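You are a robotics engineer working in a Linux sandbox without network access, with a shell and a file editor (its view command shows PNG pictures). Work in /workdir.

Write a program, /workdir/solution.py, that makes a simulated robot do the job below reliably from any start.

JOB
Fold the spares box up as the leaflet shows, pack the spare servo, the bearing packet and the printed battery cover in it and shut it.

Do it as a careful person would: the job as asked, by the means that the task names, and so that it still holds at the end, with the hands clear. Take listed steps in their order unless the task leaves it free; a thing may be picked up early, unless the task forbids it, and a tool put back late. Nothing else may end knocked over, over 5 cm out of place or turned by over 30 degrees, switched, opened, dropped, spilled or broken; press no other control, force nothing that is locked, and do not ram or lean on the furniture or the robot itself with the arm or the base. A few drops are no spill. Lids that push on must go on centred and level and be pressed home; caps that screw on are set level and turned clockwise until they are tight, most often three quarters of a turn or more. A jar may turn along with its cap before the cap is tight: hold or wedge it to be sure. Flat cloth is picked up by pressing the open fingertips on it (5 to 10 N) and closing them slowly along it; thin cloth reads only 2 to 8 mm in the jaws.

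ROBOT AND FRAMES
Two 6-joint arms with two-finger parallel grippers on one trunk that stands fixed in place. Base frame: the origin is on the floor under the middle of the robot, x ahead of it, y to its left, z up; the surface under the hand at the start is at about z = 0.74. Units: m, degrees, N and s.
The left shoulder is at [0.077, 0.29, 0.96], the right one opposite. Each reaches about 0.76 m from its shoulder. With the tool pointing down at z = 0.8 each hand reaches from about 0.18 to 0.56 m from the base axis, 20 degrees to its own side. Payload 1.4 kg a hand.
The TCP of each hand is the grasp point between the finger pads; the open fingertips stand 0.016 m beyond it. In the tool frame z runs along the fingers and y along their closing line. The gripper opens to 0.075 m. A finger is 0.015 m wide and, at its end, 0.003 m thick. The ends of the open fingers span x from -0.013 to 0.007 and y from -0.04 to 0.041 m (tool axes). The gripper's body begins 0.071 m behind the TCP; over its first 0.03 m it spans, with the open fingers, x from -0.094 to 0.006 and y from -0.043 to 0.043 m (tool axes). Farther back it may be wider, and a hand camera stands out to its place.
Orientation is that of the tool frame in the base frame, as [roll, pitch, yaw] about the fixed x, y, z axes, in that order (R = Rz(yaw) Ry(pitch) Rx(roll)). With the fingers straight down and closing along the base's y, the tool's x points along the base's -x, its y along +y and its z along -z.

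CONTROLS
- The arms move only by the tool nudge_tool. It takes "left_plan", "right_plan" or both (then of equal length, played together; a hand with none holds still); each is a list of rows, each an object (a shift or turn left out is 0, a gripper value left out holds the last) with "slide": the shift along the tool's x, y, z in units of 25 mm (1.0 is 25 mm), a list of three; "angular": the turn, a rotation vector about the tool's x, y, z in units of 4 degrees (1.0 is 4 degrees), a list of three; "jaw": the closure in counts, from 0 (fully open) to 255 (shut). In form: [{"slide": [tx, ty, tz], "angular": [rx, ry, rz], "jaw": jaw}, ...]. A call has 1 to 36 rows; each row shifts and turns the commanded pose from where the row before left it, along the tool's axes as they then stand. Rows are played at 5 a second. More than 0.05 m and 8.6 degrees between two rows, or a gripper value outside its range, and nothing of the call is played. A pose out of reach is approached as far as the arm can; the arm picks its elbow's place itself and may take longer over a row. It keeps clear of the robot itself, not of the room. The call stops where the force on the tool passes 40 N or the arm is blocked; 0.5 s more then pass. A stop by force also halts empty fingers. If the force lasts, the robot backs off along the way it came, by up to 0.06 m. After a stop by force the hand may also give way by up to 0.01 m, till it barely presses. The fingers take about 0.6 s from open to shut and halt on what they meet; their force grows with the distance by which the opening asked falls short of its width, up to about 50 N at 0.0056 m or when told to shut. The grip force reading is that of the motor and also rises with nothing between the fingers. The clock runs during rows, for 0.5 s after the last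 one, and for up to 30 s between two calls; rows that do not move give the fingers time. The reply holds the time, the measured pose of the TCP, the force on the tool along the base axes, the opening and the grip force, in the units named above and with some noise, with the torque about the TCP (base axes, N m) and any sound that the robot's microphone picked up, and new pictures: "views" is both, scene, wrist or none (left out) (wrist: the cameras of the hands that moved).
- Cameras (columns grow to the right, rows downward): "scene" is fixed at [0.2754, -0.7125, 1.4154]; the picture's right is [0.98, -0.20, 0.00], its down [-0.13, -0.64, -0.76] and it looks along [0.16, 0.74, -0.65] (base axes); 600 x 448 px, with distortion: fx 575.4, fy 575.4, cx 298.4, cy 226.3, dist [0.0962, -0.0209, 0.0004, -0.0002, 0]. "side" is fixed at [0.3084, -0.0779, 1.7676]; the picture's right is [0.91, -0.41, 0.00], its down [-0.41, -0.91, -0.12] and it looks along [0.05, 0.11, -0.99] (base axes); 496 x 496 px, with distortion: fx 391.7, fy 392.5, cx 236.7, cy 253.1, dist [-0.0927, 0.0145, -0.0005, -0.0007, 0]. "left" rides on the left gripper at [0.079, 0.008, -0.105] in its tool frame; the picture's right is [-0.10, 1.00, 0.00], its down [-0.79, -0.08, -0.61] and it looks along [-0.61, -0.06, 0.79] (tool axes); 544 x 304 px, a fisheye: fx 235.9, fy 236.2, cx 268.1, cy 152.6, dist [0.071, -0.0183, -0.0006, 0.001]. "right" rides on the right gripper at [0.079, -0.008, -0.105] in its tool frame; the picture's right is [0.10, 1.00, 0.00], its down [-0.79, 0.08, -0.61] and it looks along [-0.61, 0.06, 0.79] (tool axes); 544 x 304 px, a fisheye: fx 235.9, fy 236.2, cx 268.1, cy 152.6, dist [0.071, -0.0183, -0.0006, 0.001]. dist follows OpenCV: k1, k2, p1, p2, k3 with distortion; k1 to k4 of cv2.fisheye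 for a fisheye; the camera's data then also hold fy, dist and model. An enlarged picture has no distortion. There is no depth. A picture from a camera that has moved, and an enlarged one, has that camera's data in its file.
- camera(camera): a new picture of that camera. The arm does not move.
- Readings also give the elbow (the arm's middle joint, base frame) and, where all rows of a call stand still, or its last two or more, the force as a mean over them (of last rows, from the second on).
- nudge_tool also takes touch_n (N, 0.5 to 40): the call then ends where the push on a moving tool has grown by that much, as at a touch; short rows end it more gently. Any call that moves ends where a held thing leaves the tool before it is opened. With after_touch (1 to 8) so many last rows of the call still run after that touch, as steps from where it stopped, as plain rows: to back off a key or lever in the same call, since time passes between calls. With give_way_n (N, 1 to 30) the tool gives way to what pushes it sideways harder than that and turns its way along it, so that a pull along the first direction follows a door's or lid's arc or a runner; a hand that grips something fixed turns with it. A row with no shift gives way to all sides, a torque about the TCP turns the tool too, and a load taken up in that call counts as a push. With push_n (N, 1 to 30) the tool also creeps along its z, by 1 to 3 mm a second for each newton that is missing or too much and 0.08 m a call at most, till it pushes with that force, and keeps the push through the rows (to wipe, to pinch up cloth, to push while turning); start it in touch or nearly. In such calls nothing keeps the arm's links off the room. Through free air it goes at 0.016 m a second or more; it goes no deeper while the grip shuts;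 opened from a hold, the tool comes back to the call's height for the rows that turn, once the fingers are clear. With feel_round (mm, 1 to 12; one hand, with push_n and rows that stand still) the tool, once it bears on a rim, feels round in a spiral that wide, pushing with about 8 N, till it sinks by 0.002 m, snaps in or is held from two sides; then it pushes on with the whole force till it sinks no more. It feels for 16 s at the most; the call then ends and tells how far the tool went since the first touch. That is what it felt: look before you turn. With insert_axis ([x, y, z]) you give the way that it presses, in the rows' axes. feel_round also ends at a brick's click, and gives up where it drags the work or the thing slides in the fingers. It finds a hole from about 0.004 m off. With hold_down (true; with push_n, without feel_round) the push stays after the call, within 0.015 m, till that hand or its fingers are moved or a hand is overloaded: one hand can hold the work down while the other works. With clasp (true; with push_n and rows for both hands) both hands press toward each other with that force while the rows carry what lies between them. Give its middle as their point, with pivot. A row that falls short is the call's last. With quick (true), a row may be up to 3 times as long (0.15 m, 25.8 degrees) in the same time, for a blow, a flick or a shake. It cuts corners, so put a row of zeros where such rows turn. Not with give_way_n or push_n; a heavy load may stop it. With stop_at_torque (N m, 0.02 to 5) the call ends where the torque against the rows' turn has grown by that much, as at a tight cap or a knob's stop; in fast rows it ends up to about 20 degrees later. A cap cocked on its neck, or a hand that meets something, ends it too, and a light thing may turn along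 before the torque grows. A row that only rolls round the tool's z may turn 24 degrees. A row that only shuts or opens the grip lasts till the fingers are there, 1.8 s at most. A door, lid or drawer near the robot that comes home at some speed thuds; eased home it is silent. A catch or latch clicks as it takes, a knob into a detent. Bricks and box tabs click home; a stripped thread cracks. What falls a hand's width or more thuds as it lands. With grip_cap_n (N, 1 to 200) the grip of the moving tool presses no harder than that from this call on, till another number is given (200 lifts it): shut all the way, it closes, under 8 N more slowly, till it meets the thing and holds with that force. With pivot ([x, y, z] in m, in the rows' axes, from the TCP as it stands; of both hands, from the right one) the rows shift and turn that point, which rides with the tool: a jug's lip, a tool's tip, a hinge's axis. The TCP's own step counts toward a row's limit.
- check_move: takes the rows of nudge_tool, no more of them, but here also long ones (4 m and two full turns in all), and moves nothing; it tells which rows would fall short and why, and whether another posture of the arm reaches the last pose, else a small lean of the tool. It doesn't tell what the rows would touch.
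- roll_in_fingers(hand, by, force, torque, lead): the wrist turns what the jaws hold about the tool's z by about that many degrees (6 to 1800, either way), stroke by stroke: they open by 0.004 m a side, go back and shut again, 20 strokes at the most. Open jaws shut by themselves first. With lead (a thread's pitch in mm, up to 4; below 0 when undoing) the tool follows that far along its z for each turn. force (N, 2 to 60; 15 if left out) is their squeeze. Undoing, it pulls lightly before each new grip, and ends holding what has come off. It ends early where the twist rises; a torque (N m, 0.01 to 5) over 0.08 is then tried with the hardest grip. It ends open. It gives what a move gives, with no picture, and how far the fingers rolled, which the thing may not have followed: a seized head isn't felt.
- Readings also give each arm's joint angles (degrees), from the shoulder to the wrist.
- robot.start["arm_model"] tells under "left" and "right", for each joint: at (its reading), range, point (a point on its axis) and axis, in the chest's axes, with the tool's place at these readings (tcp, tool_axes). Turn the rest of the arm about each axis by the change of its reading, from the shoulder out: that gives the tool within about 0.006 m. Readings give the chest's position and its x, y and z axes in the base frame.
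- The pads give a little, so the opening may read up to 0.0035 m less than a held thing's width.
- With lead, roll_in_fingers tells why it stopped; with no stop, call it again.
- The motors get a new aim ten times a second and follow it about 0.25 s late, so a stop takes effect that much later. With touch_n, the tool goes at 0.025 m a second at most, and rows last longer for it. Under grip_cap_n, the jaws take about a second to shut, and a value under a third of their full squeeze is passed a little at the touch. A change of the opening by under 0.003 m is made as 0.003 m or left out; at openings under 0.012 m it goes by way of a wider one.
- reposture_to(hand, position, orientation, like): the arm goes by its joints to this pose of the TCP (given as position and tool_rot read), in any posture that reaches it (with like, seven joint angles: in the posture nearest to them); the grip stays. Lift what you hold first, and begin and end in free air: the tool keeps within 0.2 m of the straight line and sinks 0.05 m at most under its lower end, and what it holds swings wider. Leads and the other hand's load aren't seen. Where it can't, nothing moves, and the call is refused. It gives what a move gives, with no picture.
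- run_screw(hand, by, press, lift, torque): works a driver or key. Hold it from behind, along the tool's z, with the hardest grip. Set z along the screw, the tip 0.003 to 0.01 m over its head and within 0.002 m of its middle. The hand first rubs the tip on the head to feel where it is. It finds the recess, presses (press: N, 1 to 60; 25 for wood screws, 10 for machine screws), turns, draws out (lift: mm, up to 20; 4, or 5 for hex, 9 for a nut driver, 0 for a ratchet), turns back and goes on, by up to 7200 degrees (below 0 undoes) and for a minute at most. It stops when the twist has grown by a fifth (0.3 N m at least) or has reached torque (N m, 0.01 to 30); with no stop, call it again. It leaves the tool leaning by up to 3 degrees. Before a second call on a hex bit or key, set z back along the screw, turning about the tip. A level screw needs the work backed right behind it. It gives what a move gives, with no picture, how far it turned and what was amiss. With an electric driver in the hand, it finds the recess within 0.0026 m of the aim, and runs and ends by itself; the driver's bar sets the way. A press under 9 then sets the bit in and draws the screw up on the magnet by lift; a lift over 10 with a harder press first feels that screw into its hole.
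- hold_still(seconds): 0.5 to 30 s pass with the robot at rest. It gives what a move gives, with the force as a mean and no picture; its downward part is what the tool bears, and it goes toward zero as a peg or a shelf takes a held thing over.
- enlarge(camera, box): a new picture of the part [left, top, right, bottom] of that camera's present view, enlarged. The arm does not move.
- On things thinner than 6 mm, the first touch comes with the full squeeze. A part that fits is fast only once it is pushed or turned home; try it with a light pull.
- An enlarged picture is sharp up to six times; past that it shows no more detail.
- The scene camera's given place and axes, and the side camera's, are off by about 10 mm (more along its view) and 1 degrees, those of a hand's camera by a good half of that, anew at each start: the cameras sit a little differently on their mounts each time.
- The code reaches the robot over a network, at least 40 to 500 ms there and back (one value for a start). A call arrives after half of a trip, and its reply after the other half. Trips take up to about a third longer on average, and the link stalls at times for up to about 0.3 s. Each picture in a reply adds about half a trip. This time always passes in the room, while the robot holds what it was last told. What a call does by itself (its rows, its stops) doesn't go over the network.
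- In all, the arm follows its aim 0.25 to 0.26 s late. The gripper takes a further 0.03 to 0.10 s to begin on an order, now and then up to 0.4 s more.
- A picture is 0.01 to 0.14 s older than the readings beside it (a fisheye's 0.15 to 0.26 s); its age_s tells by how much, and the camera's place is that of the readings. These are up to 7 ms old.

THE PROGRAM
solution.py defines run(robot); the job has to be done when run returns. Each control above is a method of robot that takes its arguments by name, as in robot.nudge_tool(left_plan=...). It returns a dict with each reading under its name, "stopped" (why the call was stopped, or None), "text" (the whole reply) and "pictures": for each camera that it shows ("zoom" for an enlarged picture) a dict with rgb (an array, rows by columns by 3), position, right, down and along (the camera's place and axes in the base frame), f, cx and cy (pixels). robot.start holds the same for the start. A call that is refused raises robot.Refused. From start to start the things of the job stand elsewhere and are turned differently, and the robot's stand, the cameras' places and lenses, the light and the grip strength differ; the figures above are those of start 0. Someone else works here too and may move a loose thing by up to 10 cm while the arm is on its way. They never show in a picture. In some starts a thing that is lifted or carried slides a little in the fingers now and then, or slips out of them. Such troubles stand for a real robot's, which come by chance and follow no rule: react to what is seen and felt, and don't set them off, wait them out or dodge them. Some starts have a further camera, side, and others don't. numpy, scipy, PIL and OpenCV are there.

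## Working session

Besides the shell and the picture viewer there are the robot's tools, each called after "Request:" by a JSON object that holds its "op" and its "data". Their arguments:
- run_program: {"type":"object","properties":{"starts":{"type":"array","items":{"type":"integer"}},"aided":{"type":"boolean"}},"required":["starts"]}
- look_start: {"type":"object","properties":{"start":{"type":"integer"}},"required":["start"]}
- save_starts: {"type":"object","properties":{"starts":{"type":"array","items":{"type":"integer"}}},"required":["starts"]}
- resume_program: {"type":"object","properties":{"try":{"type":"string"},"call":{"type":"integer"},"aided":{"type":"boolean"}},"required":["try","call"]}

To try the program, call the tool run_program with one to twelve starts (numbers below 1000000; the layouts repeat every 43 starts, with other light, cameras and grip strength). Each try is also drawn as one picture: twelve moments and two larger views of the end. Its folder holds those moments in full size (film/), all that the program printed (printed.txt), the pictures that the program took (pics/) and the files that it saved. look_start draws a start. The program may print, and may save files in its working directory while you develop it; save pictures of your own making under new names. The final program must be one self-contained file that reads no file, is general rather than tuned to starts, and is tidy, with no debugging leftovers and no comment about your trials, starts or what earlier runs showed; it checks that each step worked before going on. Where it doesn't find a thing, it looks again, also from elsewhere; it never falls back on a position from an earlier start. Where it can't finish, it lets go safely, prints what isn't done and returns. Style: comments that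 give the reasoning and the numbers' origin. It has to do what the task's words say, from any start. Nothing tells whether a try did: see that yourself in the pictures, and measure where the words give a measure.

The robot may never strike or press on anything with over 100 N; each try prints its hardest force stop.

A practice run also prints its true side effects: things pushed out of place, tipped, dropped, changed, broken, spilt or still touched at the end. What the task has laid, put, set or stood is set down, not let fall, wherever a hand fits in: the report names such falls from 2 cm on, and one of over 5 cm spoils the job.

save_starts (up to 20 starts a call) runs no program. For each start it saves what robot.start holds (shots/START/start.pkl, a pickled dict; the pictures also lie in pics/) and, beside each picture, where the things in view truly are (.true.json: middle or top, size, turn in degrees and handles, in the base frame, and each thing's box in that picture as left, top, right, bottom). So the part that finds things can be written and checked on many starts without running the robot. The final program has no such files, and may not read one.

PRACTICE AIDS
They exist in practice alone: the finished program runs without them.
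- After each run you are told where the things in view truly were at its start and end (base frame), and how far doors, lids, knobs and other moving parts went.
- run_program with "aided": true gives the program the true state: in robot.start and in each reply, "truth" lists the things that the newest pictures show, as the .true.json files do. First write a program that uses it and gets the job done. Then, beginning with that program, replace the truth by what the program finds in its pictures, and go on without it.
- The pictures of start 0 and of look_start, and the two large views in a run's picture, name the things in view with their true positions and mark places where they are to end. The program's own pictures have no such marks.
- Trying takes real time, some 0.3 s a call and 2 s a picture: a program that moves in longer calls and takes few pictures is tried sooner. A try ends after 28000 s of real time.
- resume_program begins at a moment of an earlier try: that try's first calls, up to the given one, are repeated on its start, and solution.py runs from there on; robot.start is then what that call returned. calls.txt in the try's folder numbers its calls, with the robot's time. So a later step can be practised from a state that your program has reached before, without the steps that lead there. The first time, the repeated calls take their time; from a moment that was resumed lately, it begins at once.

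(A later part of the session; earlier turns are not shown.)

```bash
cd /workdir && cat src/d_job.py
```

```text
# --------------------------------------------------------------------- items

class Packer(Worker):
    """Finds, shifts and packs the items."""

    def arm_for(self, M):
        return self.left if M[1, 3] > self.line else self.right

    def room_for(self, item):
        """The cells in which nothing stands but this item."""
        others = [outline for other in self.items if other is not item for outline in other.outlines(other.pose)]
        return self.unblocked & ~BENCH.grow(BENCH.draw(others), 4)

    def grip_on(self, M, turn, lean=0):
        """The pose of the nearer hand on an item that lies at M, its wrist least rolled."""
        facing = self.arm_for(M).facing(M[:3, 3])
        yaw = (yaw_of(M) + turn - facing + 90) % 180 - 90 + facing
        return pose(Rz(yaw) @ Ry(-lean) @ DOWN, (*M[:2, 3], TABLE + 5 + lean / 10))

    def finger_places(self, item, M, turn):
        """What the fingers, 16 mm wider than the item, take up at the height of its top."""
        return [laid(self.grip_on(M, turn), oblong(28, 7, -7, s * (item.widths[turn] / 2 + 11))) for s in (1, -1)]

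    def meets_card(self, grip, width):
        """Whether a hand would come within 8 mm of a raised panel; sizes as in hand_solids."""
        rims = np.concatenate([apply(inv(grip) @ self.box @ M, RIM_POINT[RIM_OWNER == k])
                               for k, M in enumerate(fold(self.angles).values())])
        x, y, up = rims[:, 0], np.abs(rims[:, 1]), -rims[:, 2]
        fingers = (x > -14 - 0.9 * up) & (x < 14) & (y < np.minimum(width / 2 + 19 + 0.3 * up, 60))
        return np.any((up > 12) & np.where(up < 75, fingers, (np.abs(x) < 108) & (y < 60)))

    def can_grip(self, arm, item, turn, lean=0):
        grip = self.grip_on(item.pose, turn, lean)
        return not BENCH.meets(~self.room_for(item), self.finger_places(item, item.pose, turn)) \
            and not self.meets_card(grip, item.widths[turn]) and self.reaches(arm, grip)

    def pointing(self, arm, points, back=0):
        """Poses, as upright as the arm allows, whose fingers point at the points from `back` mm.
        A steep hand near the table is rolled, or its camera would touch down first. Close to the
        stand only a hand that is square to it fits."""
        for tilt, yaw in product((0, 15, -15, 28, -28, 38, 48, 56), (arm.facing(points[0]), 0)):
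            R = Rz(yaw) @ Ry(-tilt) @ Rz(90 * arm.side * (tilt > 30 and not back)) @ DOWN
            poses = [pose(R, point - R[:, 2] * back) for point in points]
            if all(self.reaches(arm, M) for M in poses):
                return poses
        raise Stopped('out of reach')

    def find(self, item):
        """Looks at an item from close by, and all over the table where it is not seen there.
        Returns the arm that is to handle it."""
        for ahead in (0, 50, -30, None):
            arm = self.arm_for(item.pose)
            self.park(self.other(arm))
            pictures = self.view_from({arm: self.pointing(arm, [item.pose[:3, 3]], 125)[0]})
            near = self.table & (np.linalg.norm(BENCH.points - item.pose[:2, 3], axis=2) < 150)
            if not locate(item, self.mark_card(pictures), near, 0.5):
                if ahead is not None:
                    locate(item, self.mark_card(self.survey(ahead)), self.table)
            elif arm is self.arm_for(item.pose) or self.is_packed(item):
                self.told(item)
                return arm
        raise Failed(f'the {item.name} was not found')

    def card_cells(self):
        """The cells over which some part of the box stands."""
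        return BENCH.draw([laid(self.box @ M, PANELS[name][3]) for name, M in fold(self.angles).items()])

    def spot(self, arm, item, yaws, regions, nearest=240, farthest=450, slid_past=None):
        """A near pose to which an item can be carried, or slid past the given cells, in a straight
        line and from which it can be taken up again, or None. Each region is worth a detour of
        60 mm over the next.

        Nearer than x = 240 a turned hand meets the stand; 450 mm is an upright hand's reach."""
        slid = slid_past is not None
        taken = BENCH.grow(~self.room_for(item), 6 * slid)
        grips = BENCH.draw([place for other in self.items if other is not item
                            for place in self.finger_places(other, other.pose, other.turn)])
        here = item.outlines(item.pose)[0]
        blocked = ~BENCH.grow(self.unblocked | BENCH.draw([here]), 12)
        if slid:
            blocked |= BENCH.grow(slid_past | ~self.room_for(item), 4) & ~BENCH.grow(BENCH.draw([here]), 8)
        handy = (BENCH.points[..., 0] > nearest) & (np.linalg.norm(BENCH.points - arm.points[0, :2], axis=2) < farthest) \
            & (np.linalg.norm(BENCH.points - item.pose[:2, 3], axis=2) > 25 * slid)
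        choices = []
        for rank, region in enumerate(regions):
            barred = BENCH.grow(taken | grips | ~region | ~self.table, 4)
            for place in BENCH.points[::2, ::2][(handy & ~BENCH.grow(barred, 15))[::2, ::2]]:
                choices.append((np.linalg.norm(place - item.pose[:2, 3]) + 60 * rank, place, barred))
        for (_, place, barred), yaw in product(sorted(choices, key=lambda choice: choice[0]), yaws):
            M = on_table(*place, yaw)
            if self.arm_for(M) is arm and not BENCH.meets(barred, item.outlines(M)) \
                    and not BENCH.meets(taken, self.finger_places(item, M, item.turn)) \
                    and not BENCH.meets(blocked, [np.r_[here, item.outlines(M)[0]]]) \
                    and not any(self.meets_card(self.grip_on(M, turn), width) for turn, width in item.widths.items()):
                return M
        return None

    def draw(self, arm, item, regions):
        """Slides an item that can't be gripped where it lies, under a fingertip, to where it can.
        It might push the card along, so it crosses that only if need be, and only while flat."""
        card, flat = self.card_cells(), max(self.angles.values()) < 25
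        for farthest, cells in ((450, card), (510, card), (640, card), (510, card & (not flat))):
            goal = self.spot(arm, item, [yaw_of(item.pose)], [*regions, self.table], 240, farthest, cells)
            if goal is not None:
                self.note(f'draw {item.name} {item.pose[:2, 3]} -> {goal[:2, 3]}')
                ahead = np.clip(192 - item.pose[0, 3], 0, 12)    # no fingertip gets nearer than x = 180
                ends = [apply(M, (0, 0, item.size[2])) + (ahead, 0, 0) for M in (item.pose, goal)]
                self.slide({arm: self.pointing(arm, np.linspace(*ends, 5))}, 7)
                item.pose = goal
                return

    def take(self, arm, item, turn, lean=0):
        grip = self.grip_on(item.pose, turn, lean)
        self.travel({arm: [Way(raised(grip, z), item.widths[turn] + 16) for z in (70, 30)]}, rest=1, grip_cap_n=200)
        self.move({arm: [grip]}, step=5, rest=1)
        self.move({arm: [Way(width=0)]}, rest=5, grip_cap_n=15)
        self.note('grip', arm)
        if arm.width < 15:
            raise Stopped('the grip has missed')

    def bring(self, arm, goal, height):
        """Carries what a hand holds to the goal, over things `height` mm high, and sets it down."""
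        over = [pose(M[:3, :3], (*M[:2, 3], TABLE + height + 15)) for M in (arm.aim, goal)]
        # Half way the hand faces straight out, so that the wrist never turns the long way round.
        between = (over[0][:3, 3] + over[1][:3, 3]) / 2
        if np.linalg.norm(gap(*over)[3:]) > 100 or arm.solve(over[1], arm.aim_q)[0][5] * arm.aim_q[5] < -2500:
            over.insert(1, pose(Rz(arm.facing(between)) @ DOWN, between))
        over[-1] = goal @ pose(p=(0, 0, -(over[-1][2, 3] - goal[2, 3])))
        try:
            self.move({arm: over[:1]}, step=12)
            self.move({arm: over[1:]}, rest=1)
            self.move({arm: [goal @ pose(p=(0, 0, -12))]}, step=8)
            self.move({arm: [goal]}, step=3, rest=1)
        except Stopped:
            if arm.width > 15:           # still held: it is set down where the hand is
                with suppress(Stopped):
                    self.move({arm: [pose(arm.aim[:3, :3], (*arm.aim[:2, 3], goal[2, 3]))]}, step=3, touch_n=8)
            raise
        self.note('set down', arm)
        self.move({arm: [Way(width=arm.width + 7)]}, rest=3)
        self.move({arm: [goal @ pose(p=(0, 0, -90))]}, step=12)

    def shift(self, item, *regions):
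        """Moves an item to the nearest place in the regions. A leaning hand reaches farther."""
        arm = self.find(item)
        if self.is_packed(item):
            return
        for lean, turn in product((0, 12, 24, 34), item.widths):
            if self.can_grip(arm, item, turn, lean):
                goal = self.spot(arm, item, (0, 90), regions, 240 + 3 * lean)
                if goal is None:
                    return
                self.note(f'shift {item.name} {item.pose[:2, 3]} -> {goal[:2, 3]} lean {lean}')
                self.take(arm, item, turn, lean)
                self.bring(arm, self.grip_on(goal, turn, lean), 19)
                item.pose = goal
                break
        else:
            self.draw(arm, item, regions)
        self.find(item)

    def pack(self, item):
        """Lays an item into the box. Beside a wall the hand leans 10 degrees, to clear it."""
        arm = self.find(item)
        if self.is_packed(item):
            return
        if not self.can_grip(arm, item, item.turn):
            return self.shift(item, ~self.needed)
        self.take(arm, item, item.turn)
        lean = 10 * np.sign(item.slot)
        self.bring(arm, self.box @ tips(3, item.slot, 6 + 0.4 * abs(lean), Rx(lean) @ Rz(-item.turn * arm.side) @ DOWN), 64)
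        item.pose = self.box @ pose(p=(3, item.slot, 0))
        self.find(item)


# ----------------------------------------------------------------------- job

class Job(Folder, Packer):

    def safely(self, step):
        """Runs a step and, if a move in it is stopped, draws the hands back."""
        try:
            step()
        except Stopped:
            self.back_off()

    def attempt(self, what, done, action, check=None, tries=3):
        """Repeats an action, and the look that checks it, till it is done."""
        for _ in range(tries):
            if done():
                return
            self.safely(action)
            if check:
                self.safely(check)
        if not done():
            raise Failed(what)

    def choose_line(self):
        """Maps the table and chooses the y along which the box is folded: the hands need 160 mm
        on each side of it, and the items 70 mm more."""
        pictures, missing = [], self.items
        around = np.linalg.norm(BENCH.points - self.box[:2, 3], axis=2) < 360
        for ahead in (0, 50, -30):
            pictures += self.mark_card(self.survey(ahead))
            missing = [item for item in self.items if not locate(item, pictures, around, 0.62)]
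            if not missing:
                break
        else:
            raise Failed(f'the {missing[0].name} was not found')
        self.table = free_table(pictures, self.box, self.items)
        x, y = np.moveaxis(BENCH.points, 2, 0)
        taken = y[~self.table & (x > 330) & (x < 560)]
        self.line = min(range(-80, 21, 5), key=lambda line: np.sum(np.abs(taken - line + 4) < 226) + abs(line))
        beside = np.abs(y[0] - self.line) < 220
        edge = np.percentile(x[:, 0][self.table[:, beside].argmax(0)], 70)
        self.table &= x > edge - 6       # the blank may overhang the table's front edge
        self.unblocked = self.table | (x < edge + 12)
        # The card's own sweep, the fingers at the sides and wings, and the hand under the flap.
        self.needed = BENCH.draw([oblong(*size, x, self.line + v) for *size, x, v in (
            (550, 292, 385, 0), (60, 320, 347, 0), (50, 300, 485, 0), (150, 205, 555, -102))])

    def clear(self, area, *regions):
        """Moves the items that are in an area into one of the regions; True if there were any."""

        def out(item):
            outlines = item.outlines(item.pose)
            return self.is_packed(item) or not BENCH.meets(area, outlines) \
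                or any(not BENCH.meets(~region, outlines) for region in regions)

        in_the_way = [item for item in self.items if not out(item)]
        for item in in_the_way:
            self.attempt(f'the {item.name} is in the way', lambda: out(item), lambda: self.shift(item, *regions), tries=5)
        if in_the_way:
            self.park()
            self.look()
        return bool(in_the_way)

    def place_box(self, x, yaw=0):
        """Brings the box onto the line, turned by yaw, with no item in the way."""
        goal = on_table(x, self.line, yaw)

        def placed():
            off = gap(self.box, goal)
            roofed = self.angles['back'] + self.angles['lid'] > 105      # the lid is in the hand's way
            return roofed or abs(off[0]) < 10 and abs(off[1]) < 14 and abs(off[5]) < 4

        def slide():
            if max(self.angles['left side'], self.angles['right side']) > 60:
                return self.carry(goal)
            # Items in the blank's path are moved aside or, for want of room, ride on its middle.
            path = BENCH.grow(BENCH.draw([outline for M in route(self.box, goal) for outline in blank_outlines(M)]), 5)
            deck = BENCH.draw([laid(self.box, oblong(250, 170, 105))])
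            self.clear(path, ~path & ~self.needed, ~path, deck)
            riders = {item: inv(self.box) @ item.pose for item in self.items if BENCH.meets(deck, item.outlines(item.pose))}
            self.drag(route(self.box, goal))
            for item, M in riders.items():
                item.pose = self.box @ M

        self.attempt('the box could not be put straight', placed, slide, self.look, 4)
        self.clear(self.needed, ~self.needed)

    def crease(self, x, action, least, expected, u=0, yaw=0):
        """Folds with the box at x till the creases stand at {name: least degrees}. The action
        is expected to leave {name: degrees}; all of those are then measured."""

        def act():
            self.place_box(x, yaw)
            action()
            self.angles.update(expected)

        self.attempt(f'the {" and ".join(least)} did not stay folded',
                     lambda: all(self.angles[name] >= angle for name, angle in least.items()),
                     act, lambda: self.look(*expected, u=u), 4)

    def fold_box(self):
        left, right = self.arms
        for arm in (right, left):
            side, front, back = (f'{arm.name} {part}' for part in ('side', 'front ear', 'back ear'))
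            self.crease(335, lambda: self.fold_side(arm), {side: 74}, {side: 84, front: -30, back: -30})
        self.save('sides')
        for arm, end, action in ((left, 'back', self.fold_back_ear), (right, 'back', self.fold_back_ear),
                                 (right, 'front', self.fold_front_ear), (left, 'front', self.fold_front_ear)):
            ear = f'{arm.name} {end} ear'
            self.crease(335 if end == 'back' else 374, lambda: action(arm), {ear: 78}, {ear: 89, arm.name + ' side': 80})
        self.save('ears')
        self.crease(378, self.crease_front, {'front': 22}, {'front': 35, 'left side': 84, 'right side': 84}, -40)
        self.save('tipped')
        self.crease(378, lambda: self.roll_front(right), {'front': 80, 'inner': 70},
                    {'front': 90, 'top': 90, 'inner': 90, 'left side': 90, 'right side': 90}, -20)
        for arm in self.arms:
            if self.clicks < 2:          # each of the two tabs clicks as it goes home
                self.safely(lambda: self.seat_tabs(arm))
                self.park(arm)
        self.save('front')
        # Flap and wings are creased while the lid still lies on the table, which backs it.
        # The lid points to the middle between the shoulders, so that both hands reach its wings.
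        yaw = -self.line / 9
        swept = [oblong(380, 215, 100), oblong(130, 300, 175), oblong(150, 205, 260, -102)]
        self.needed = BENCH.draw([laid(on_table(295, self.line, yaw), outline) for outline in swept])
        self.clear(self.needed, ~self.needed)
        self.crease(295, lambda: self.crease_flap(right), {'flap': 30}, {'flap': 50}, 170, yaw)
        self.save('flap')
        for arm in (right, left):
            wing = arm.name + ' wing'
            self.crease(295, lambda: self.fold_wing(arm), {wing: 84}, {wing: 94}, 150, yaw)
            with suppress(Failed):       # under 89 degrees it is likely to land on its side wall
                self.crease(295, lambda: self.fold_wing(arm), {wing: 90}, {wing: 94}, 150, yaw)
        self.save('wings')
        # The box is now narrow and may come nearer to the middle, where both hands reach into it.
        self.line -= np.clip(self.line, -40, 40)
        self.needed = BENCH.draw([oblong(450, 210, 425, self.line)]) | BENCH.grow(self.card_cells(), 20)
        # Far items are fetched now, before the lid stands in the arm's way.
        far = np.min([np.linalg.norm(BENCH.points - arm.points[0, :2], axis=2) for arm in self.arms], 0) > 560
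        self.clear(self.needed | far, ~self.needed & ~far)
        self.crease(378, self.crease_back, {'back': 22}, {'back': 30}, 60)
        self.save('open')

    def pack_box(self):

        def check():
            self.park()
            self.look('back', u=20)

        for item in self.items:
            self.attempt(f'the {item.name} is not in the box', lambda: self.is_packed(item),
                         lambda: self.pack(item), check, 6)
        self.save('packed')

    def shut_box(self):

        def shut():
            self.swing_lid(self.right)
            self.tuck_flap(self.left)

        self.crease(378, shut, {'back': 80, 'lid': 80}, {'back': 88, 'lid': 91, 'flap': 85})
        self.save('shut')
```

```bash
cd /workdir && cat src/a_base.py src/0_head.py src/e_run.py
```

```text
import re
from contextlib import suppress
from itertools import product

import cv2
import numpy as np
from scipy.optimize import least_squares
from scipy.spatial.transform import Rotation


# ------------------------------------------------------------------ geometry
# Lengths are in mm and angles in degrees; a pose is a 4 x 4 matrix.

def vec(*a):
    return np.array(a[0] if len(a) == 1 else a, float)


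def rot(v):
    """Rotation matrix of a rotation vector."""
    return cv2.Rodrigues(np.radians(vec(v)))[0]


def rotvec(R):
    return Rotation.from_matrix(R).as_rotvec(degrees=True)


def Rx(a):
    return rot([a, 0, 0])


def Ry(a):
    return rot([0, a, 0])


def Rz(a):
    return rot([0, 0, a])


def pose(R=np.eye(3), p=(0, 0, 0)):
    M = np.eye(4)
    M[:3, :3], M[:3, 3] = R, p
    return M


def inv(M):
    return pose(M[:3, :3].T, -M[:3, :3].T @ M[:3, 3])


def apply(M, points):
    return np.asarray(points, float) @ M[:3, :3].T + M[:3, 3]


def about(point, R):
    """The turn R about a point."""
    return pose(R, vec(point) - R @ vec(point))


def twist(x):
    return pose(rot(x[3:6]), x[:3])


def gap(a, b):
    """Shift and turn, in the outer frame, that lead from pose a to pose b."""
    return np.r_[b[:3, 3] - a[:3, 3], rotvec(b[:3, :3] @ a[:3, :3].T)]


def on_table(x, y, yaw):
    return pose(Rz(yaw), (x, y, TABLE))


def yaw_of(M):
    return np.degrees(np.arctan2(M[1, 0], M[0, 0]))


def route(a, b):
    """Nine poses on the table, in even steps from a to b."""
    d = gap(a, b)
    return [on_table(*(a[:2, 3] + t * d[:2]), yaw_of(a) + t * d[5]) for t in np.linspace(0, 1, 9)]


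TABLE = 740.0
DOWN = np.diag([-1.0, 1.0, -1.0])        # fingers down, closing along y
MIRROR = np.diag([1.0, -1.0, 1.0, 1.0])  # makes a left-hand pose of a right-hand one
TIP = pose(p=(0, 0, 16))                 # the fingers' ends, seen from the TCP
OPEN = 75.0


class Failed(Exception):
    """A part of the job could not be done."""


class Stopped(Exception):
    """A move was refused or ended early: on a force, out of reach, or as the work escaped."""


# ---------------------------------------------------------------------- arms

def tool_step(a, b):
    """The TCP's shift and turn, in its own axes, between two poses of the fingertips."""
    return gap(np.eye(4), TIP @ inv(a) @ b @ inv(TIP))


def as_row(x):
    return {'slide': (x[:3] / 25).round(5).tolist(), 'angular': (x[3:] / 4).round(5).tolist()}


class Arm:
    """One arm. Its poses are those of the point midway between the fingers' ends."""

    JOINTS = [0, 1, 3, 4, 5, 6]          # the model's third joint is a dummy
    # How far each joint trails its command in the direction it last moved (its friction
    # over its stiffness); found by comparing commanded with measured joint angles.
    TRAIL = vec(0.24, 0.94, 0.57, 0.62, 0.48, 0.41)
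    # The joints' stiffness in N mm per radian: the slope of their torque over their lag.
    STIFFNESS = vec(80, 80, 80, 10, 10, 10) * 1e3
    wrench = np.zeros(6)                 # force (N) and torque (N mm) that the hand is to exert
    asked = OPEN                         # the opening that the jaws were last told to take

    def __init__(self, name, start):
        self.name = name
        self.side = 1 if name == 'left' else -1
        model, chest = start['arm_model'][name], vec(start['chest position'])
        self.q0 = vec(model['at'])[self.JOINTS]
        self.range = vec(model['range'])[self.JOINTS]
        self.points = (vec(model['point'])[self.JOINTS] + chest) * 1e3
        self.axes = vec(model['axis'])[self.JOINTS]
        self.axes /= np.linalg.norm(self.axes, axis=1)[:, None]
        axes = Rotation.from_matrix(vec(model['tool_axes']).T).as_matrix()
        self.home = pose(axes, (vec(model['tcp']) + chest) * 1e3) @ TIP
        self.offset = np.zeros(6)        # true joint angles minus the readings
        self.mount = np.eye(4)           # true camera pose in its nominal frame
        self.read(start)
        self.resync()

    def forward(self, q):
        """Pose and Jacobian (per degree) at the joint angles q."""
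        M, points, axes = np.eye(4), [], []
        for point, axis, angle in zip(self.points, self.axes, q - self.q0):
            points.append(apply(M, point))
            axes.append(M[:3, :3] @ axis)
            M = M @ about(point, rot(axis * angle))
        M = M @ self.home
        return M, np.vstack([np.radians(np.cross(axes, M[:3, 3] - points)).T, vec(axes).T])

    def solve(self, target, q, margin=2.0):
        """Joint angles near q for a pose, a margin inside their range, and the miss in mm."""
        weight = vec(1, 1, 1, 2, 2, 2)
        low = self.range[:, 0] + self.offset + margin
        high = self.range[:, 1] + self.offset - margin
        for _ in range(30):
            M, J = self.forward(q)
            e, J = gap(M, target) * weight, J * weight[:, None]
            if np.linalg.norm(e) < 0.05:
                break
            pull = J.T @ e
            J = J * ~((q <= low) & (pull < 0) | (q >= high) & (pull > 0))
            dq = np.linalg.solve(J.T @ J + 0.01 * np.eye(6), J.T @ e)
            if np.abs(dq).max() < 0.002:
                break
            q = np.clip(q + dq * min(1, 20 / np.abs(dq).max()), low, high)
        return q, np.linalg.norm(e)

    def read(self, reply):
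        n = self.name
        R = Rotation.from_euler('xyz', reply[n + '_tool_rot'], degrees=True).as_matrix()
        self.reading = pose(R, vec(reply[n + '_position']) * 1e3) @ TIP
        self.q = vec(reply[n + '_joint angles'])[self.JOINTS]
        self.width = reply[n + '_gripper_width'] * 1e3
        self.grip = reply[n + '_finger_force']
        self.force = vec(reply[n + '_wrist_force'])

    def corrected(self, q, reading, offset):
        return self.forward(q + offset)[0] @ inv(self.forward(q)[0]) @ reading

    @property
    def now(self):
        """Where the fingertips truly are."""
        return self.corrected(self.q, self.reading, self.offset)

    @property
    def lag(self):
        """How far the fingertips are kept from their aim."""
        return np.linalg.norm(gap(self.now, self.aim)[:3])

    def resync(self):
        """After a stop the robot takes the measured pose for its command. The arm then settles
        by some millimetres, so the command is only roughly known till the next reposture."""
        self.sent, self.adrift = self.reading, True
        self.aim, self.aim_q, self.lead = self.now, self.q + self.offset, np.zeros(6)
        self.wrench = np.zeros(6)

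    def calibrate(self, offset, mount):
        self.aim_q = self.aim_q + offset - self.offset
        self.aim, self.offset, self.mount = self.forward(self.aim_q)[0], offset, mount

    def spring(self, q, wrench):
        """How far the joints' commands must lie beyond q for the hand to exert a wrench."""
        J = self.forward(q)[1]
        return np.degrees((np.degrees(J[:3].T) @ wrench[:3] + J[3:].T @ wrench[3:]) / self.STIFFNESS)

    def row(self, target, wrench, opening):
        """The row that brings the fingertips to a pose and has them exert a wrench there."""
        q, _ = self.solve(target, self.aim_q)
        self.lead = np.clip(self.lead + 2 * (q - self.aim_q), -self.TRAIL, self.TRAIL)
        x = tool_step(self.sent, self.forward(q - self.offset + self.lead + self.spring(q, wrench))[0])
        # A row may go 50 mm and 8.6 degrees; what is left over goes into the next one.
        x /= max(1, np.linalg.norm(x[:3]) / 49, np.linalg.norm(x[3:]) / 8.5)
        self.aim, self.aim_q, self.wrench = target, q, wrench
        self.sent = self.sent @ inv(TIP) @ twist(x) @ TIP
        if opening is None:
            return as_row(x)
        self.asked = opening
        return {**as_row(x), 'jaw': int(round(255 * np.clip(1 - opening / OPEN, 0, 1)))}

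    def facing(self, point):
        """The direction in which the arm points when it reaches for a point."""
        return np.degrees(np.arctan2(*(point[:2] - self.points[0, :2])[::-1]))

    def spans(self, target):
        """Whether a pose is within the joints' ranges, the elbow bent enough to be exact."""
        q, miss = self.solve(target, self.aim_q)
        return miss < 1 and q[2] > 33


class Way:
    """A waypoint: a pose (None stays), an opening (None stays), and a force that the point
    `finger` mm along the closing line is to exert. All are reached by degrees."""

    def __init__(self, pose=None, width=None, force=(0, 0, 0), finger=0.0):
        self.pose, self.width = pose, width
        self.wrench = np.r_[force, np.cross(pose[:3, 1] * finger, force) if finger else (0, 0, 0)]


class Body:
    """Both arms, moved through lists of fingertip poses."""

    def __init__(self, robot):
        self.robot = robot
        self.left, self.right = Arm('left', robot.start), Arm('right', robot.start)
        self.arms = (self.left, self.right)
        self.reply = robot.start
        self.clicks = 0

    def call(self, control, **arguments):
        try:
            self.reply = getattr(self.robot, control)(**arguments)
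        except self.robot.Refused as refusal:
            for arm in self.arms:
                arm.resync()
            raise Stopped(str(refusal)) from None
        self.clicks += self.reply['text'].count('click')
        for arm in self.arms:
            if arm.name + '_position' in self.reply:
                arm.read(self.reply)
        return self.reply

    def reaches(self, arm, target):
        """Whether a hand can come down to a pose without meeting the robot itself."""
        if not arm.spans(target):
            return False
        end = arm.forward(arm.solve(target, arm.aim_q)[0] - arm.offset)[0]
        above = pose(p=(0, 0, 60)) @ end
        rows = [as_row(tool_step(a, b)) for a, b in ((arm.sent, above), (above, end))]
        return 'fall short' not in self.call('check_move', **{arm.name + '_plan': rows})['text']

    def reposture(self, arm, target):
        """Sends an arm to a pose in absolute terms, which makes its command known again."""
        q, _ = arm.solve(target, arm.q0)
        sent = arm.forward(q - arm.offset)[0]
        tcp = sent @ inv(TIP)
        self.call('reposture_to', hand=arm.name, position=(tcp[:3, 3] / 1e3).tolist(),
                  orientation=Rotation.from_matrix(tcp[:3, :3]).as_euler('xyz', degrees=True).tolist(),
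                  like=np.insert(q - arm.offset, 2, 0).tolist())
        arm.resync()
        arm.sent, arm.aim, arm.aim_q, arm.adrift = sent, target, q, False

    def move(self, paths, step=20.0, turn=6.0, rest=0, **options):
        """Plays {arm: [pose or Way, ...]}, at most step mm, turn degrees and 4 N a row."""
        paths = {arm: [w if isinstance(w, Way) else Way(w) for w in path] for arm, path in paths.items()}
        rows = {arm: [(arm.aim, arm.wrench, None)] for arm in paths}
        opening = {arm: arm.width for arm in paths}
        for ways in zip(*paths.values()):
            legs = []
            for arm, way in zip(paths, ways):
                first, wrench, _ = rows[arm][-1]
                legs.append((arm, way, first, gap(first, first if way.pose is None else way.pose), wrench))
            count = max(max(np.linalg.norm(d[:3]) / step, np.linalg.norm(d[3:]) / turn,
                            np.linalg.norm((way.wrench - wrench)[:3]) / 4) for _, way, _, d, wrench in legs)
            count = max(1, int(np.ceil(count - 1e-6)))
            for arm, way, first, d, wrench in legs:
                rows[arm] += [(pose(rot(d[3:] * t) @ first[:3, :3], first[:3, 3] + d[:3] * t),
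                               wrench + (way.wrench - wrench) * t,
                               None if way.width is None else opening[arm] + (way.width - opening[arm]) * t)
                              for t in np.arange(1, count + 1) / count]
                if way.width is not None:
                    opening[arm] = way.width
        self.play({arm: rows[arm][1:] + rows[arm][-1:] * rest for arm in paths}, options)

    def play(self, rows, options):
        """Sends {arm: [(pose, wrench, opening), ...]} to the robot, 36 rows a call."""
        while any(rows.values()):
            idle = {arm: (arm.aim, arm.wrench, None) for arm in self.arms if arm not in rows}
            plans = {arm.name + '_plan': [arm.row(*row) for row in rows[arm][:36]] for arm in rows}
            reply = self.call('nudge_tool', **plans, **options)
            played, reason = 36, reply['stopped']
            if reason or 'out of reach' in reply['text']:
                for arm in self.arms:
                    arm.resync()
                # Card that open jaws were only guiding also counts as a held thing that left them.
                slip = re.search(r'row (\d+) \((left|right) hand\): the held thing left', reason or '')
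                if not slip or not getattr(self, slip[2]).asked:
                    raise Stopped(reason or 'out of reach')
                played = min(int(slip[1]), len(next(iter(rows.values()))) - 1)
                rows = {**{arm: [row] * len(next(iter(rows.values()))) for arm, row in idle.items()}, **rows}
            rows = {arm: rows[arm][played:] for arm in rows}
"""Folds the spares box, packs the servo, the bearing packet and the battery cover, and shuts it.

The arms are soft and their readings are off by degrees, so the program first calibrates them on
the flat blank. It then folds crease by crease, one hand holding and the other working. After each
step it fits a model of the box to the hand cameras' pictures, and repeats what has not held.
"""


def run(robot):
    job = Job(robot)
    stages = [('finding the blank', job.learn_arms), ('finding the items', job.choose_line),
              ('folding the box', job.fold_box), ('packing it', job.pack_box), ('shutting it', job.shut_box)]
    for k, (_, stage) in enumerate(stages):
        try:
            stage()
        except (Failed, Stopped) as trouble:
            job.back_off()
            print(f'Stopped: {trouble}. Not done: {", ".join(name for name, _ in stages[k:])}.')
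            return
    print('The box is folded, packed and shut.')
    if job.clicks < 2:
        print('Not sure: both tabs of the inner wall should have clicked home, and did not.')
```

```bash
cd /workdir && cat src/c_steps.py | sed -n 1,300p
```

```text
# ------------------------------------------------------------ hands and eyes
# Hand poses are written for the right hand and mirrored for the left.

def tips(u, v, z, R=DOWN, finger=0.0):
    """The hand's pose that puts the point `finger` mm along the closing line at (u, v, z)."""
    return pose(R, vec(u, v, z) - R[:, 1] * finger)


def mirrored(arm, M):
    return MIRROR @ M @ MIRROR if arm.side > 0 else M


def raised(M, by):
    return pose(p=(0, 0, by)) @ M


def cos(a):
    return np.cos(np.radians(a))


def sin(a):
    return np.sin(np.radians(a))


def rest_of(most):
    """The angle to which a crease springs back from `most`; measured from 65 to 172 degrees."""
    return 0.545 * (most - 7.5)


PARK = tips(290, -270, 900, Rx(10) @ DOWN)
ASTRIDE = Ry(10) @ DOWN                          # on a side wall, clear of the back ears
FORWARD = Ry(-42) @ Rx(28) @ Rz(90) @ DOWN       # at the box's front, clear of the robot's stand


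class Worker(Body):
    """The robot with what it knows: the box's pose, its creases' angles and the items."""

    def __init__(self, robot):
        super().__init__(robot)
        self.box, self.angles = on_table(400, 0, 0), dict.fromkeys(PANELS, 0.0)
        self.items = list_items()

    def other(self, arm):
        return self.left if arm is self.right else self.right

    def at(self, arm, *place, **options):
        """A pose given in the box's frame."""
        return self.box @ mirrored(arm, tips(*place, **options))

    def way(self, arm, place, R=DOWN, width=None, finger=0.0, force=(0, 0, 0)):
        """A waypoint given in the box's frame."""
        force = self.box[:3, :3] @ (vec(force) * (1, -arm.side, 1))
        return Way(self.at(arm, *place, R, finger), width, force, -finger * arm.side)

    def travel(self, paths, **options):
        self.move(paths, step=30, turn=7, **options)

    def park(self, *arms):
        self.travel({arm: [Way(mirrored(arm, PARK), OPEN)] for arm in arms or self.arms})
        for arm in arms or self.arms:
            if arm.adrift:
                self.reposture(arm, mirrored(arm, PARK))

    def back_off(self):
        """Lets go of the card and draws each hand out along its fingers, then up and aside."""
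        with suppress(Stopped):
            self.move({arm: [Way(arm.now, max(arm.width, 30))] for arm in self.arms}, rest=3)
        for arm, lift in product(self.arms, (False, True)):
            short = max(TABLE + 130 - arm.aim[2, 3], 0)
            with suppress(Stopped):
                self.move({arm: [raised(arm.aim, short) if lift else
                                 arm.aim @ pose(p=(0, 0, -min(short, 45)))]}, step=12)
        for arm in sorted(self.arms, key=lambda arm: -arm.aim[1, 3] * arm.side):
            with suppress(Stopped):
                self.travel({arm: [Way(raised(mirrored(arm, PARK), 40), OPEN)]})
            with suppress(Stopped):
                self.reposture(arm, mirrored(arm, PARK))

    def slide(self, paths, press):
        """Presses shut fingertips on a thing and draws it along {arm: poses}: they grip it better
        than the table does, whose friction (0.6) the soft arms are told to pull against."""

        def pulling(a, b):
            d = gap(a, b)[:2]
            return Way(b, force=(*(0.55 * press * d / max(np.linalg.norm(d), 1)), -press))

        def both(legs, **options):
            self.move({arm: legs(path) for arm, path in paths.items()}, **options)

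        both(lambda path: [Way(raised(path[0], z), 0) for z in (70, 12)], turn=7, grip_cap_n=200)
        both(lambda path: [path[0], Way(path[0], force=(0, 0, -press))], step=3)
        self.note('pressed', *paths)
        both(lambda path: [pulling(a, b) for a, b in zip(path, path[1:])], step=6, rest=2)
        self.note('slid', *paths)
        both(lambda path: [Way(path[-1], force=(0, 0, -3)), *(raised(path[-1], z) for z in (3, 15, 80))])

    def view_from(self, places, width=OPEN):
        """Takes the hands to {arm: pose} and returns their cameras' pictures from there."""
        self.travel({arm: [Way(M, width)] for arm, M in places.items()}, rest=3, views='wrist')
        shown = self.reply.get('pictures', {})
        return [Picture(shown.get(arm.name) or self.call('camera', camera=arm.name)['pictures'][arm.name], arm)
                for arm in places]

    def survey(self, ahead=0):
        """Pictures of the table from above; what the fingers hide in one, the next one shows."""
        return [picture for M in (tips(250 + ahead, -140, 960), tips(390, -200 + ahead, 930), PARK)
                for picture in self.view_from({arm: mirrored(arm, M) for arm in self.arms})]

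    def learn_arms(self):
        """Finds the blank and uses its outline to learn where hands and cameras truly are."""
        pictures = []
        for ahead in (0, 50):
            pictures += self.survey(ahead)
            self.box, score = match_blank(pictures[-6:], self.box, 200, 60)
            self.note(f'blank {score:.2f}')
            if score < 0.35:
                continue
            for arm in self.arms:
                for M in (tips(300, -80, 950), tips(360, -120, 815, Rx(-18) @ DOWN),
                          tips(360, -30, 820, Rx(45) @ DOWN), tips(460, -90, 820, Ry(-15) @ DOWN),
                          tips(340, -40, 825, Rz(90) @ DOWN), tips(340, -60, 830, Rx(35) @ Rz(90) @ DOWN)):
                    pictures += self.view_from({arm: mirrored(arm, M)})
                self.park(arm)
            self.box, share = calibrate(pictures[-18:], self.box)
            self.note(f'cal {share:.2f}')
            if share > 0.6:
                return
        raise Failed('the flat blank was not found')

    def over_box(self, arms, u, apart=105, height=300):
        """Pictures of the box about its point u. The cameras see it 17 degrees off the fingers'
        direction, in the half of the picture that the shut fingers leave free."""
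        x, y, _ = apply(self.box, (u, 0, 0))
        tilt = np.clip((x - 380) / 8, 0, 30)
        R = Ry(-tilt) @ DOWN
        behind = height * sin(tilt + 17) / cos(tilt + 17)
        return self.view_from({arm: pose(R, vec(np.clip(x - behind, 190, 330), np.clip(y, -130, 130) + apart * arm.side,
                                                TABLE + height) - R @ (79, 0, -121)) for arm in arms}, 0)

    def measure(self, pictures, doubted):
        """Takes the box's pose and creases from pictures; False if nothing fits them. Where it
        doesn't look as expected, it may have been turned, or other creases may have moved."""
        loose = ['back', 'lid', 'flap', 'left wing', 'right wing'] if self.angles['inner'] > 70 else list(PANELS)[1:]
        for names, turn in product((doubted, sorted({*doubted, *loose})), (0, 30, -30, 60, -60)):
            box, angles, misfit = fit_box(pictures, self.box @ pose(Rz(turn)), self.angles, names)
            if misfit < 0.15:            # a right fit gives under 0.1, a wrong panel about 0.2
                self.box, self.angles = box, angles
                self.note(f'LOOK m{misfit:.2f}' + f' NOTE turn {turn}' * bool(turn), doubted=names)
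                return True
            self.note(f'NOTE misfit {misfit:.2f}')
        return False

    def look(self, *doubted, u=0):
        """Measures the box's pose and the doubted creases, and notes where the loose items lie.
        If the box has moved far or is not recognised, it is looked at again from elsewhere."""
        for ahead, height in ((0, 300), (0, 280), (-40, 330), (60, 330)):
            before = self.box
            pictures = self.over_box(self.arms, u + ahead, height=height)
            if self.measure(pictures, doubted) and np.linalg.norm(gap(before, self.box)[:2]) < 35:
                break
        else:
            raise Failed('the box was not recognised')
        self.park()
        self.mark_card(pictures)
        for item in self.items:
            if not self.is_packed(item):
                locate(item, pictures, self.table, 0.75)

    def is_packed(self, item):
        u, v, _ = apply(inv(self.box), item.pose[:3, 3])
        return self.angles['inner'] > 70 and abs(u) < 50 and abs(v) < 75

    def mark_card(self, pictures):
        for picture in pictures:
            picture.panels = {name: self.box @ M for name, M in fold(self.angles).items()}
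        return pictures


# ------------------------------------------------------------------- folding

class Folder(Worker):
    """The moves on the card. All creases spring back, so each is bent well past its angle."""

    def hold(self, arm, u=0, v=-40, lean=0, width=56):
        """Presses the card down with two fingertips, the hand leaning out of the other's way."""
        R = Ry(-lean) @ Rx(30) @ Rz(90) @ DOWN
        self.travel({arm: [self.way(arm, p, R, width) for p in ((u, v - 30, 110), (u, v, 50), (u, v, 12))]})
        self.move({arm: [self.way(arm, (u, v, 1), R)]}, step=3)
        self.move({arm: [self.way(arm, (u, v, 0), R, force=(0, 0, -22))]})
        self.note('hold', arm)

    def unhold(self, arm):
        """The working hand leaves first, then the holding one."""
        self.park(self.other(arm))
        self.move({arm: [raised(arm.aim, 2), raised(arm.aim, 50), pose(p=(0, 30 * arm.side, 110)) @ arm.aim]}, step=15)
        self.park(arm)

    def drag(self, places):
        """Slides the flat blank through a list of poses, a hand on each of its side panels."""

        def path(arm):
            # Nearer than x = 275 the arm would meet the robot's trunk.
            u = np.clip(275 - min(apply(M, (0, 108 * arm.side, 0))[0] for M in places), 10, 48)
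            points = vec([apply(M, (u, 108 * arm.side, CARD)) for M in places])
            far = np.linalg.norm(points[:, :2] - arm.points[0, :2], axis=1)
            leans = np.clip((far - 410) / 3.3, 0, 30)            # each degree adds 3.3 mm of reach
            return [pose(Ry(-lean) @ Rx(-15 * arm.side) @ DOWN, point) for lean, point in zip(leans, points)]

        self.slide({arm: path(arm) for arm in self.arms}, 9)
        self.box = places[-1]

    def fold_up(self, arm, name, u, hinge, depth, length, most, lean, extra):
        """Folds a panel, `length` long and from v = -hinge to depth mm farther out, up and over.

        A crease yields at about 1 N mm for each mm of its length; that sets the push."""

        def finger(angle, radius, tilt, along=0.0, across=0.0, down=0.0, width=OPEN):
            c, s = cos(angle), sin(angle)
            R = Rx(tilt) @ Ry(-lean * np.clip(angle / 90 - 0.5, 0, 1)) @ DOWN
            return self.way(arm, (u, -hinge - radius * c, radius * s), R, width, -width / 2,
                            (0, along * c + across * s, across * c - along * s - down))

        def lifted():
            """One stroke that pushes against the flat panel's edge and takes it up by friction.
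            The flatter the finger stands on the table, the more of the 1.6 mm edge it gets."""
            self.move({arm: [finger(14, depth + 10, 3)]})
            self.move({arm: [finger(0, depth + 7, 3), finger(0, depth + 7, 3, down=6)]}, step=3)
            self.move({arm: [finger(0, depth, 3, along=11, down=6), finger(0, depth, 3, along=11)]}, step=2)
            self.move({arm: [finger(a, depth, np.interp(a, (12, 33), (3, 26)), along=np.interp(a, (16, 33), (11, 7)),
                                    across=length / depth * min(a / 18, 1))
                             for a in (2, 4, 6, 8, 10, 12, 14, 17, 21, 26, 33)]}, turn=8)
            self.note('stroke', arm)
            # Slipped off, the finger follows its 7 N some 28 mm; on the edge, 7 to 17 mm.
            if arm.lag < 22:
                return True
            self.move({arm: [finger(40, depth + 20, 15)]})
            return False

        self.travel({arm: [finger(40, depth + 45, 3)]})
        if self.angles[name] > 25:       # a nearly flat panel is measured up to 10 degrees too high
            below = np.clip(self.angles[name] - 25, 3, 40)
            self.move({arm: [finger(below, depth + 14, 15), finger(below, depth - 8, 25), finger(45, depth - 8, 25)]}, step=8)
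        elif not any(lifted() for _ in range(6)):
            self.travel({arm: [finger(60, depth + 45, 25)]})
            return
        radius = depth - 10
        self.move({arm: [finger(a, radius, np.interp(a, (130, 170), (25, 15)), width=20,
                                across=1.1 * length / radius + extra * np.clip((a - 130) / 25, 0, 1))
                         for a in np.linspace(55, most, 12)]}, step=7, rest=3)
        self.note('most', arm)
        # Let go quickly, the panel would swing 6 degrees farther, and friction would keep it there.
        release = [most - 20, 135, *np.arange(25, -21, -3) + rest_of(most)]
        self.move({arm: [finger(a, radius + 2, 25, width=20) for a in release] + [finger(60, depth + 45, 25)]}, step=14)
        self.note('folded', arm)

    def fold_side(self, arm):
        """The last degrees take 7 N more: the ears then meet the base and are bent outward."""
        self.hold(self.other(arm), 10)
        self.fold_up(arm, arm.name + ' side', 0, 86, 54, 120, 168, 0, 7)
        self.unhold(self.other(arm))

    def fold_wing(self, arm):
        self.hold(self.other(arm), 170, lean=5)
        self.fold_up(arm, arm.name + ' wing', 182, 82.4, 47.1, 106, 176, 12, 3)
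        self.unhold(self.other(arm))

    def on_wall(self, arm, side, u, z, width=None, R=ASTRIDE, ear=(0, 0), press=0):
        """A waypoint with the jaws astride a side wall that stands at `side` degrees, or astride
        its ear = (end, angle)."""
        M = about((0, -86, CARD / 2), Rx(90 - side)) @ about((59.7 * ear[0], -86, 0), Rz(ear[0] * ear[1])) \
            @ tips(u, -86, z, R)
        return Way(self.box @ mirrored(arm, M), width, (0, 0, -press))

    def turn_ear(self, arm, end, first, start, most, R=DOWN, out=45):
        """Takes an ear that stands at `first` degrees by its faces, the jaws set for `start`
        degrees, and turns it to `most`. Merely pushing it would lean the side wall in."""
        side, rest = self.angles[arm.name + ' side'], rest_of(most)

        def jaws(side, angle, z, width, askew=0):
            return self.on_wall(arm, side, end * (59.7 + out), z, width, Rz(end * askew) @ R, (end, angle))

        self.travel({arm: [self.way(arm, (70 * end, -90, 110)), jaws(side, first, 100, 44, start - first),
                           jaws(side, first, 70, 44, start - first)]})
        self.move({arm: [jaws(side, first, 24, 44, start - first)]}, step=12)
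        self.move({arm: [jaws(side, start, 24, 0)]}, step=3, rest=4, grip_cap_n=200)
        self.move({arm: [jaws(83, a, 24, 0) for a in np.linspace(start, most, int((most - start) / 6) + 1)]}, turn=7, rest=2)
        self.note('turned', arm)
        self.move({arm: [jaws(80, a, 24, 0) for a in np.linspace(most, rest, int((most - rest) / 7) + 1)]}, turn=8)
        self.move({arm: [jaws(side, rest, z, 24) for z in (24, 24, 85)]}, step=18)
        self.note('ear', arm)

    def fold_back_ear(self, arm):
        """The wrist can turn this ear only to 120 degrees; it is then pinched against its wall."""
        wall = -86 - 54 * cos(self.angles[arm.name + ' side'])

        def jaws(u, width, z=26, outer=wall - 7, push=0):
            R = Ry(-np.interp(u, (80, 105), (0, 8))) @ DOWN      # the lean adds to the reach
            return self.way(arm, (u, outer, z), R, width, -width / 2, (-push, 0, 0))
```

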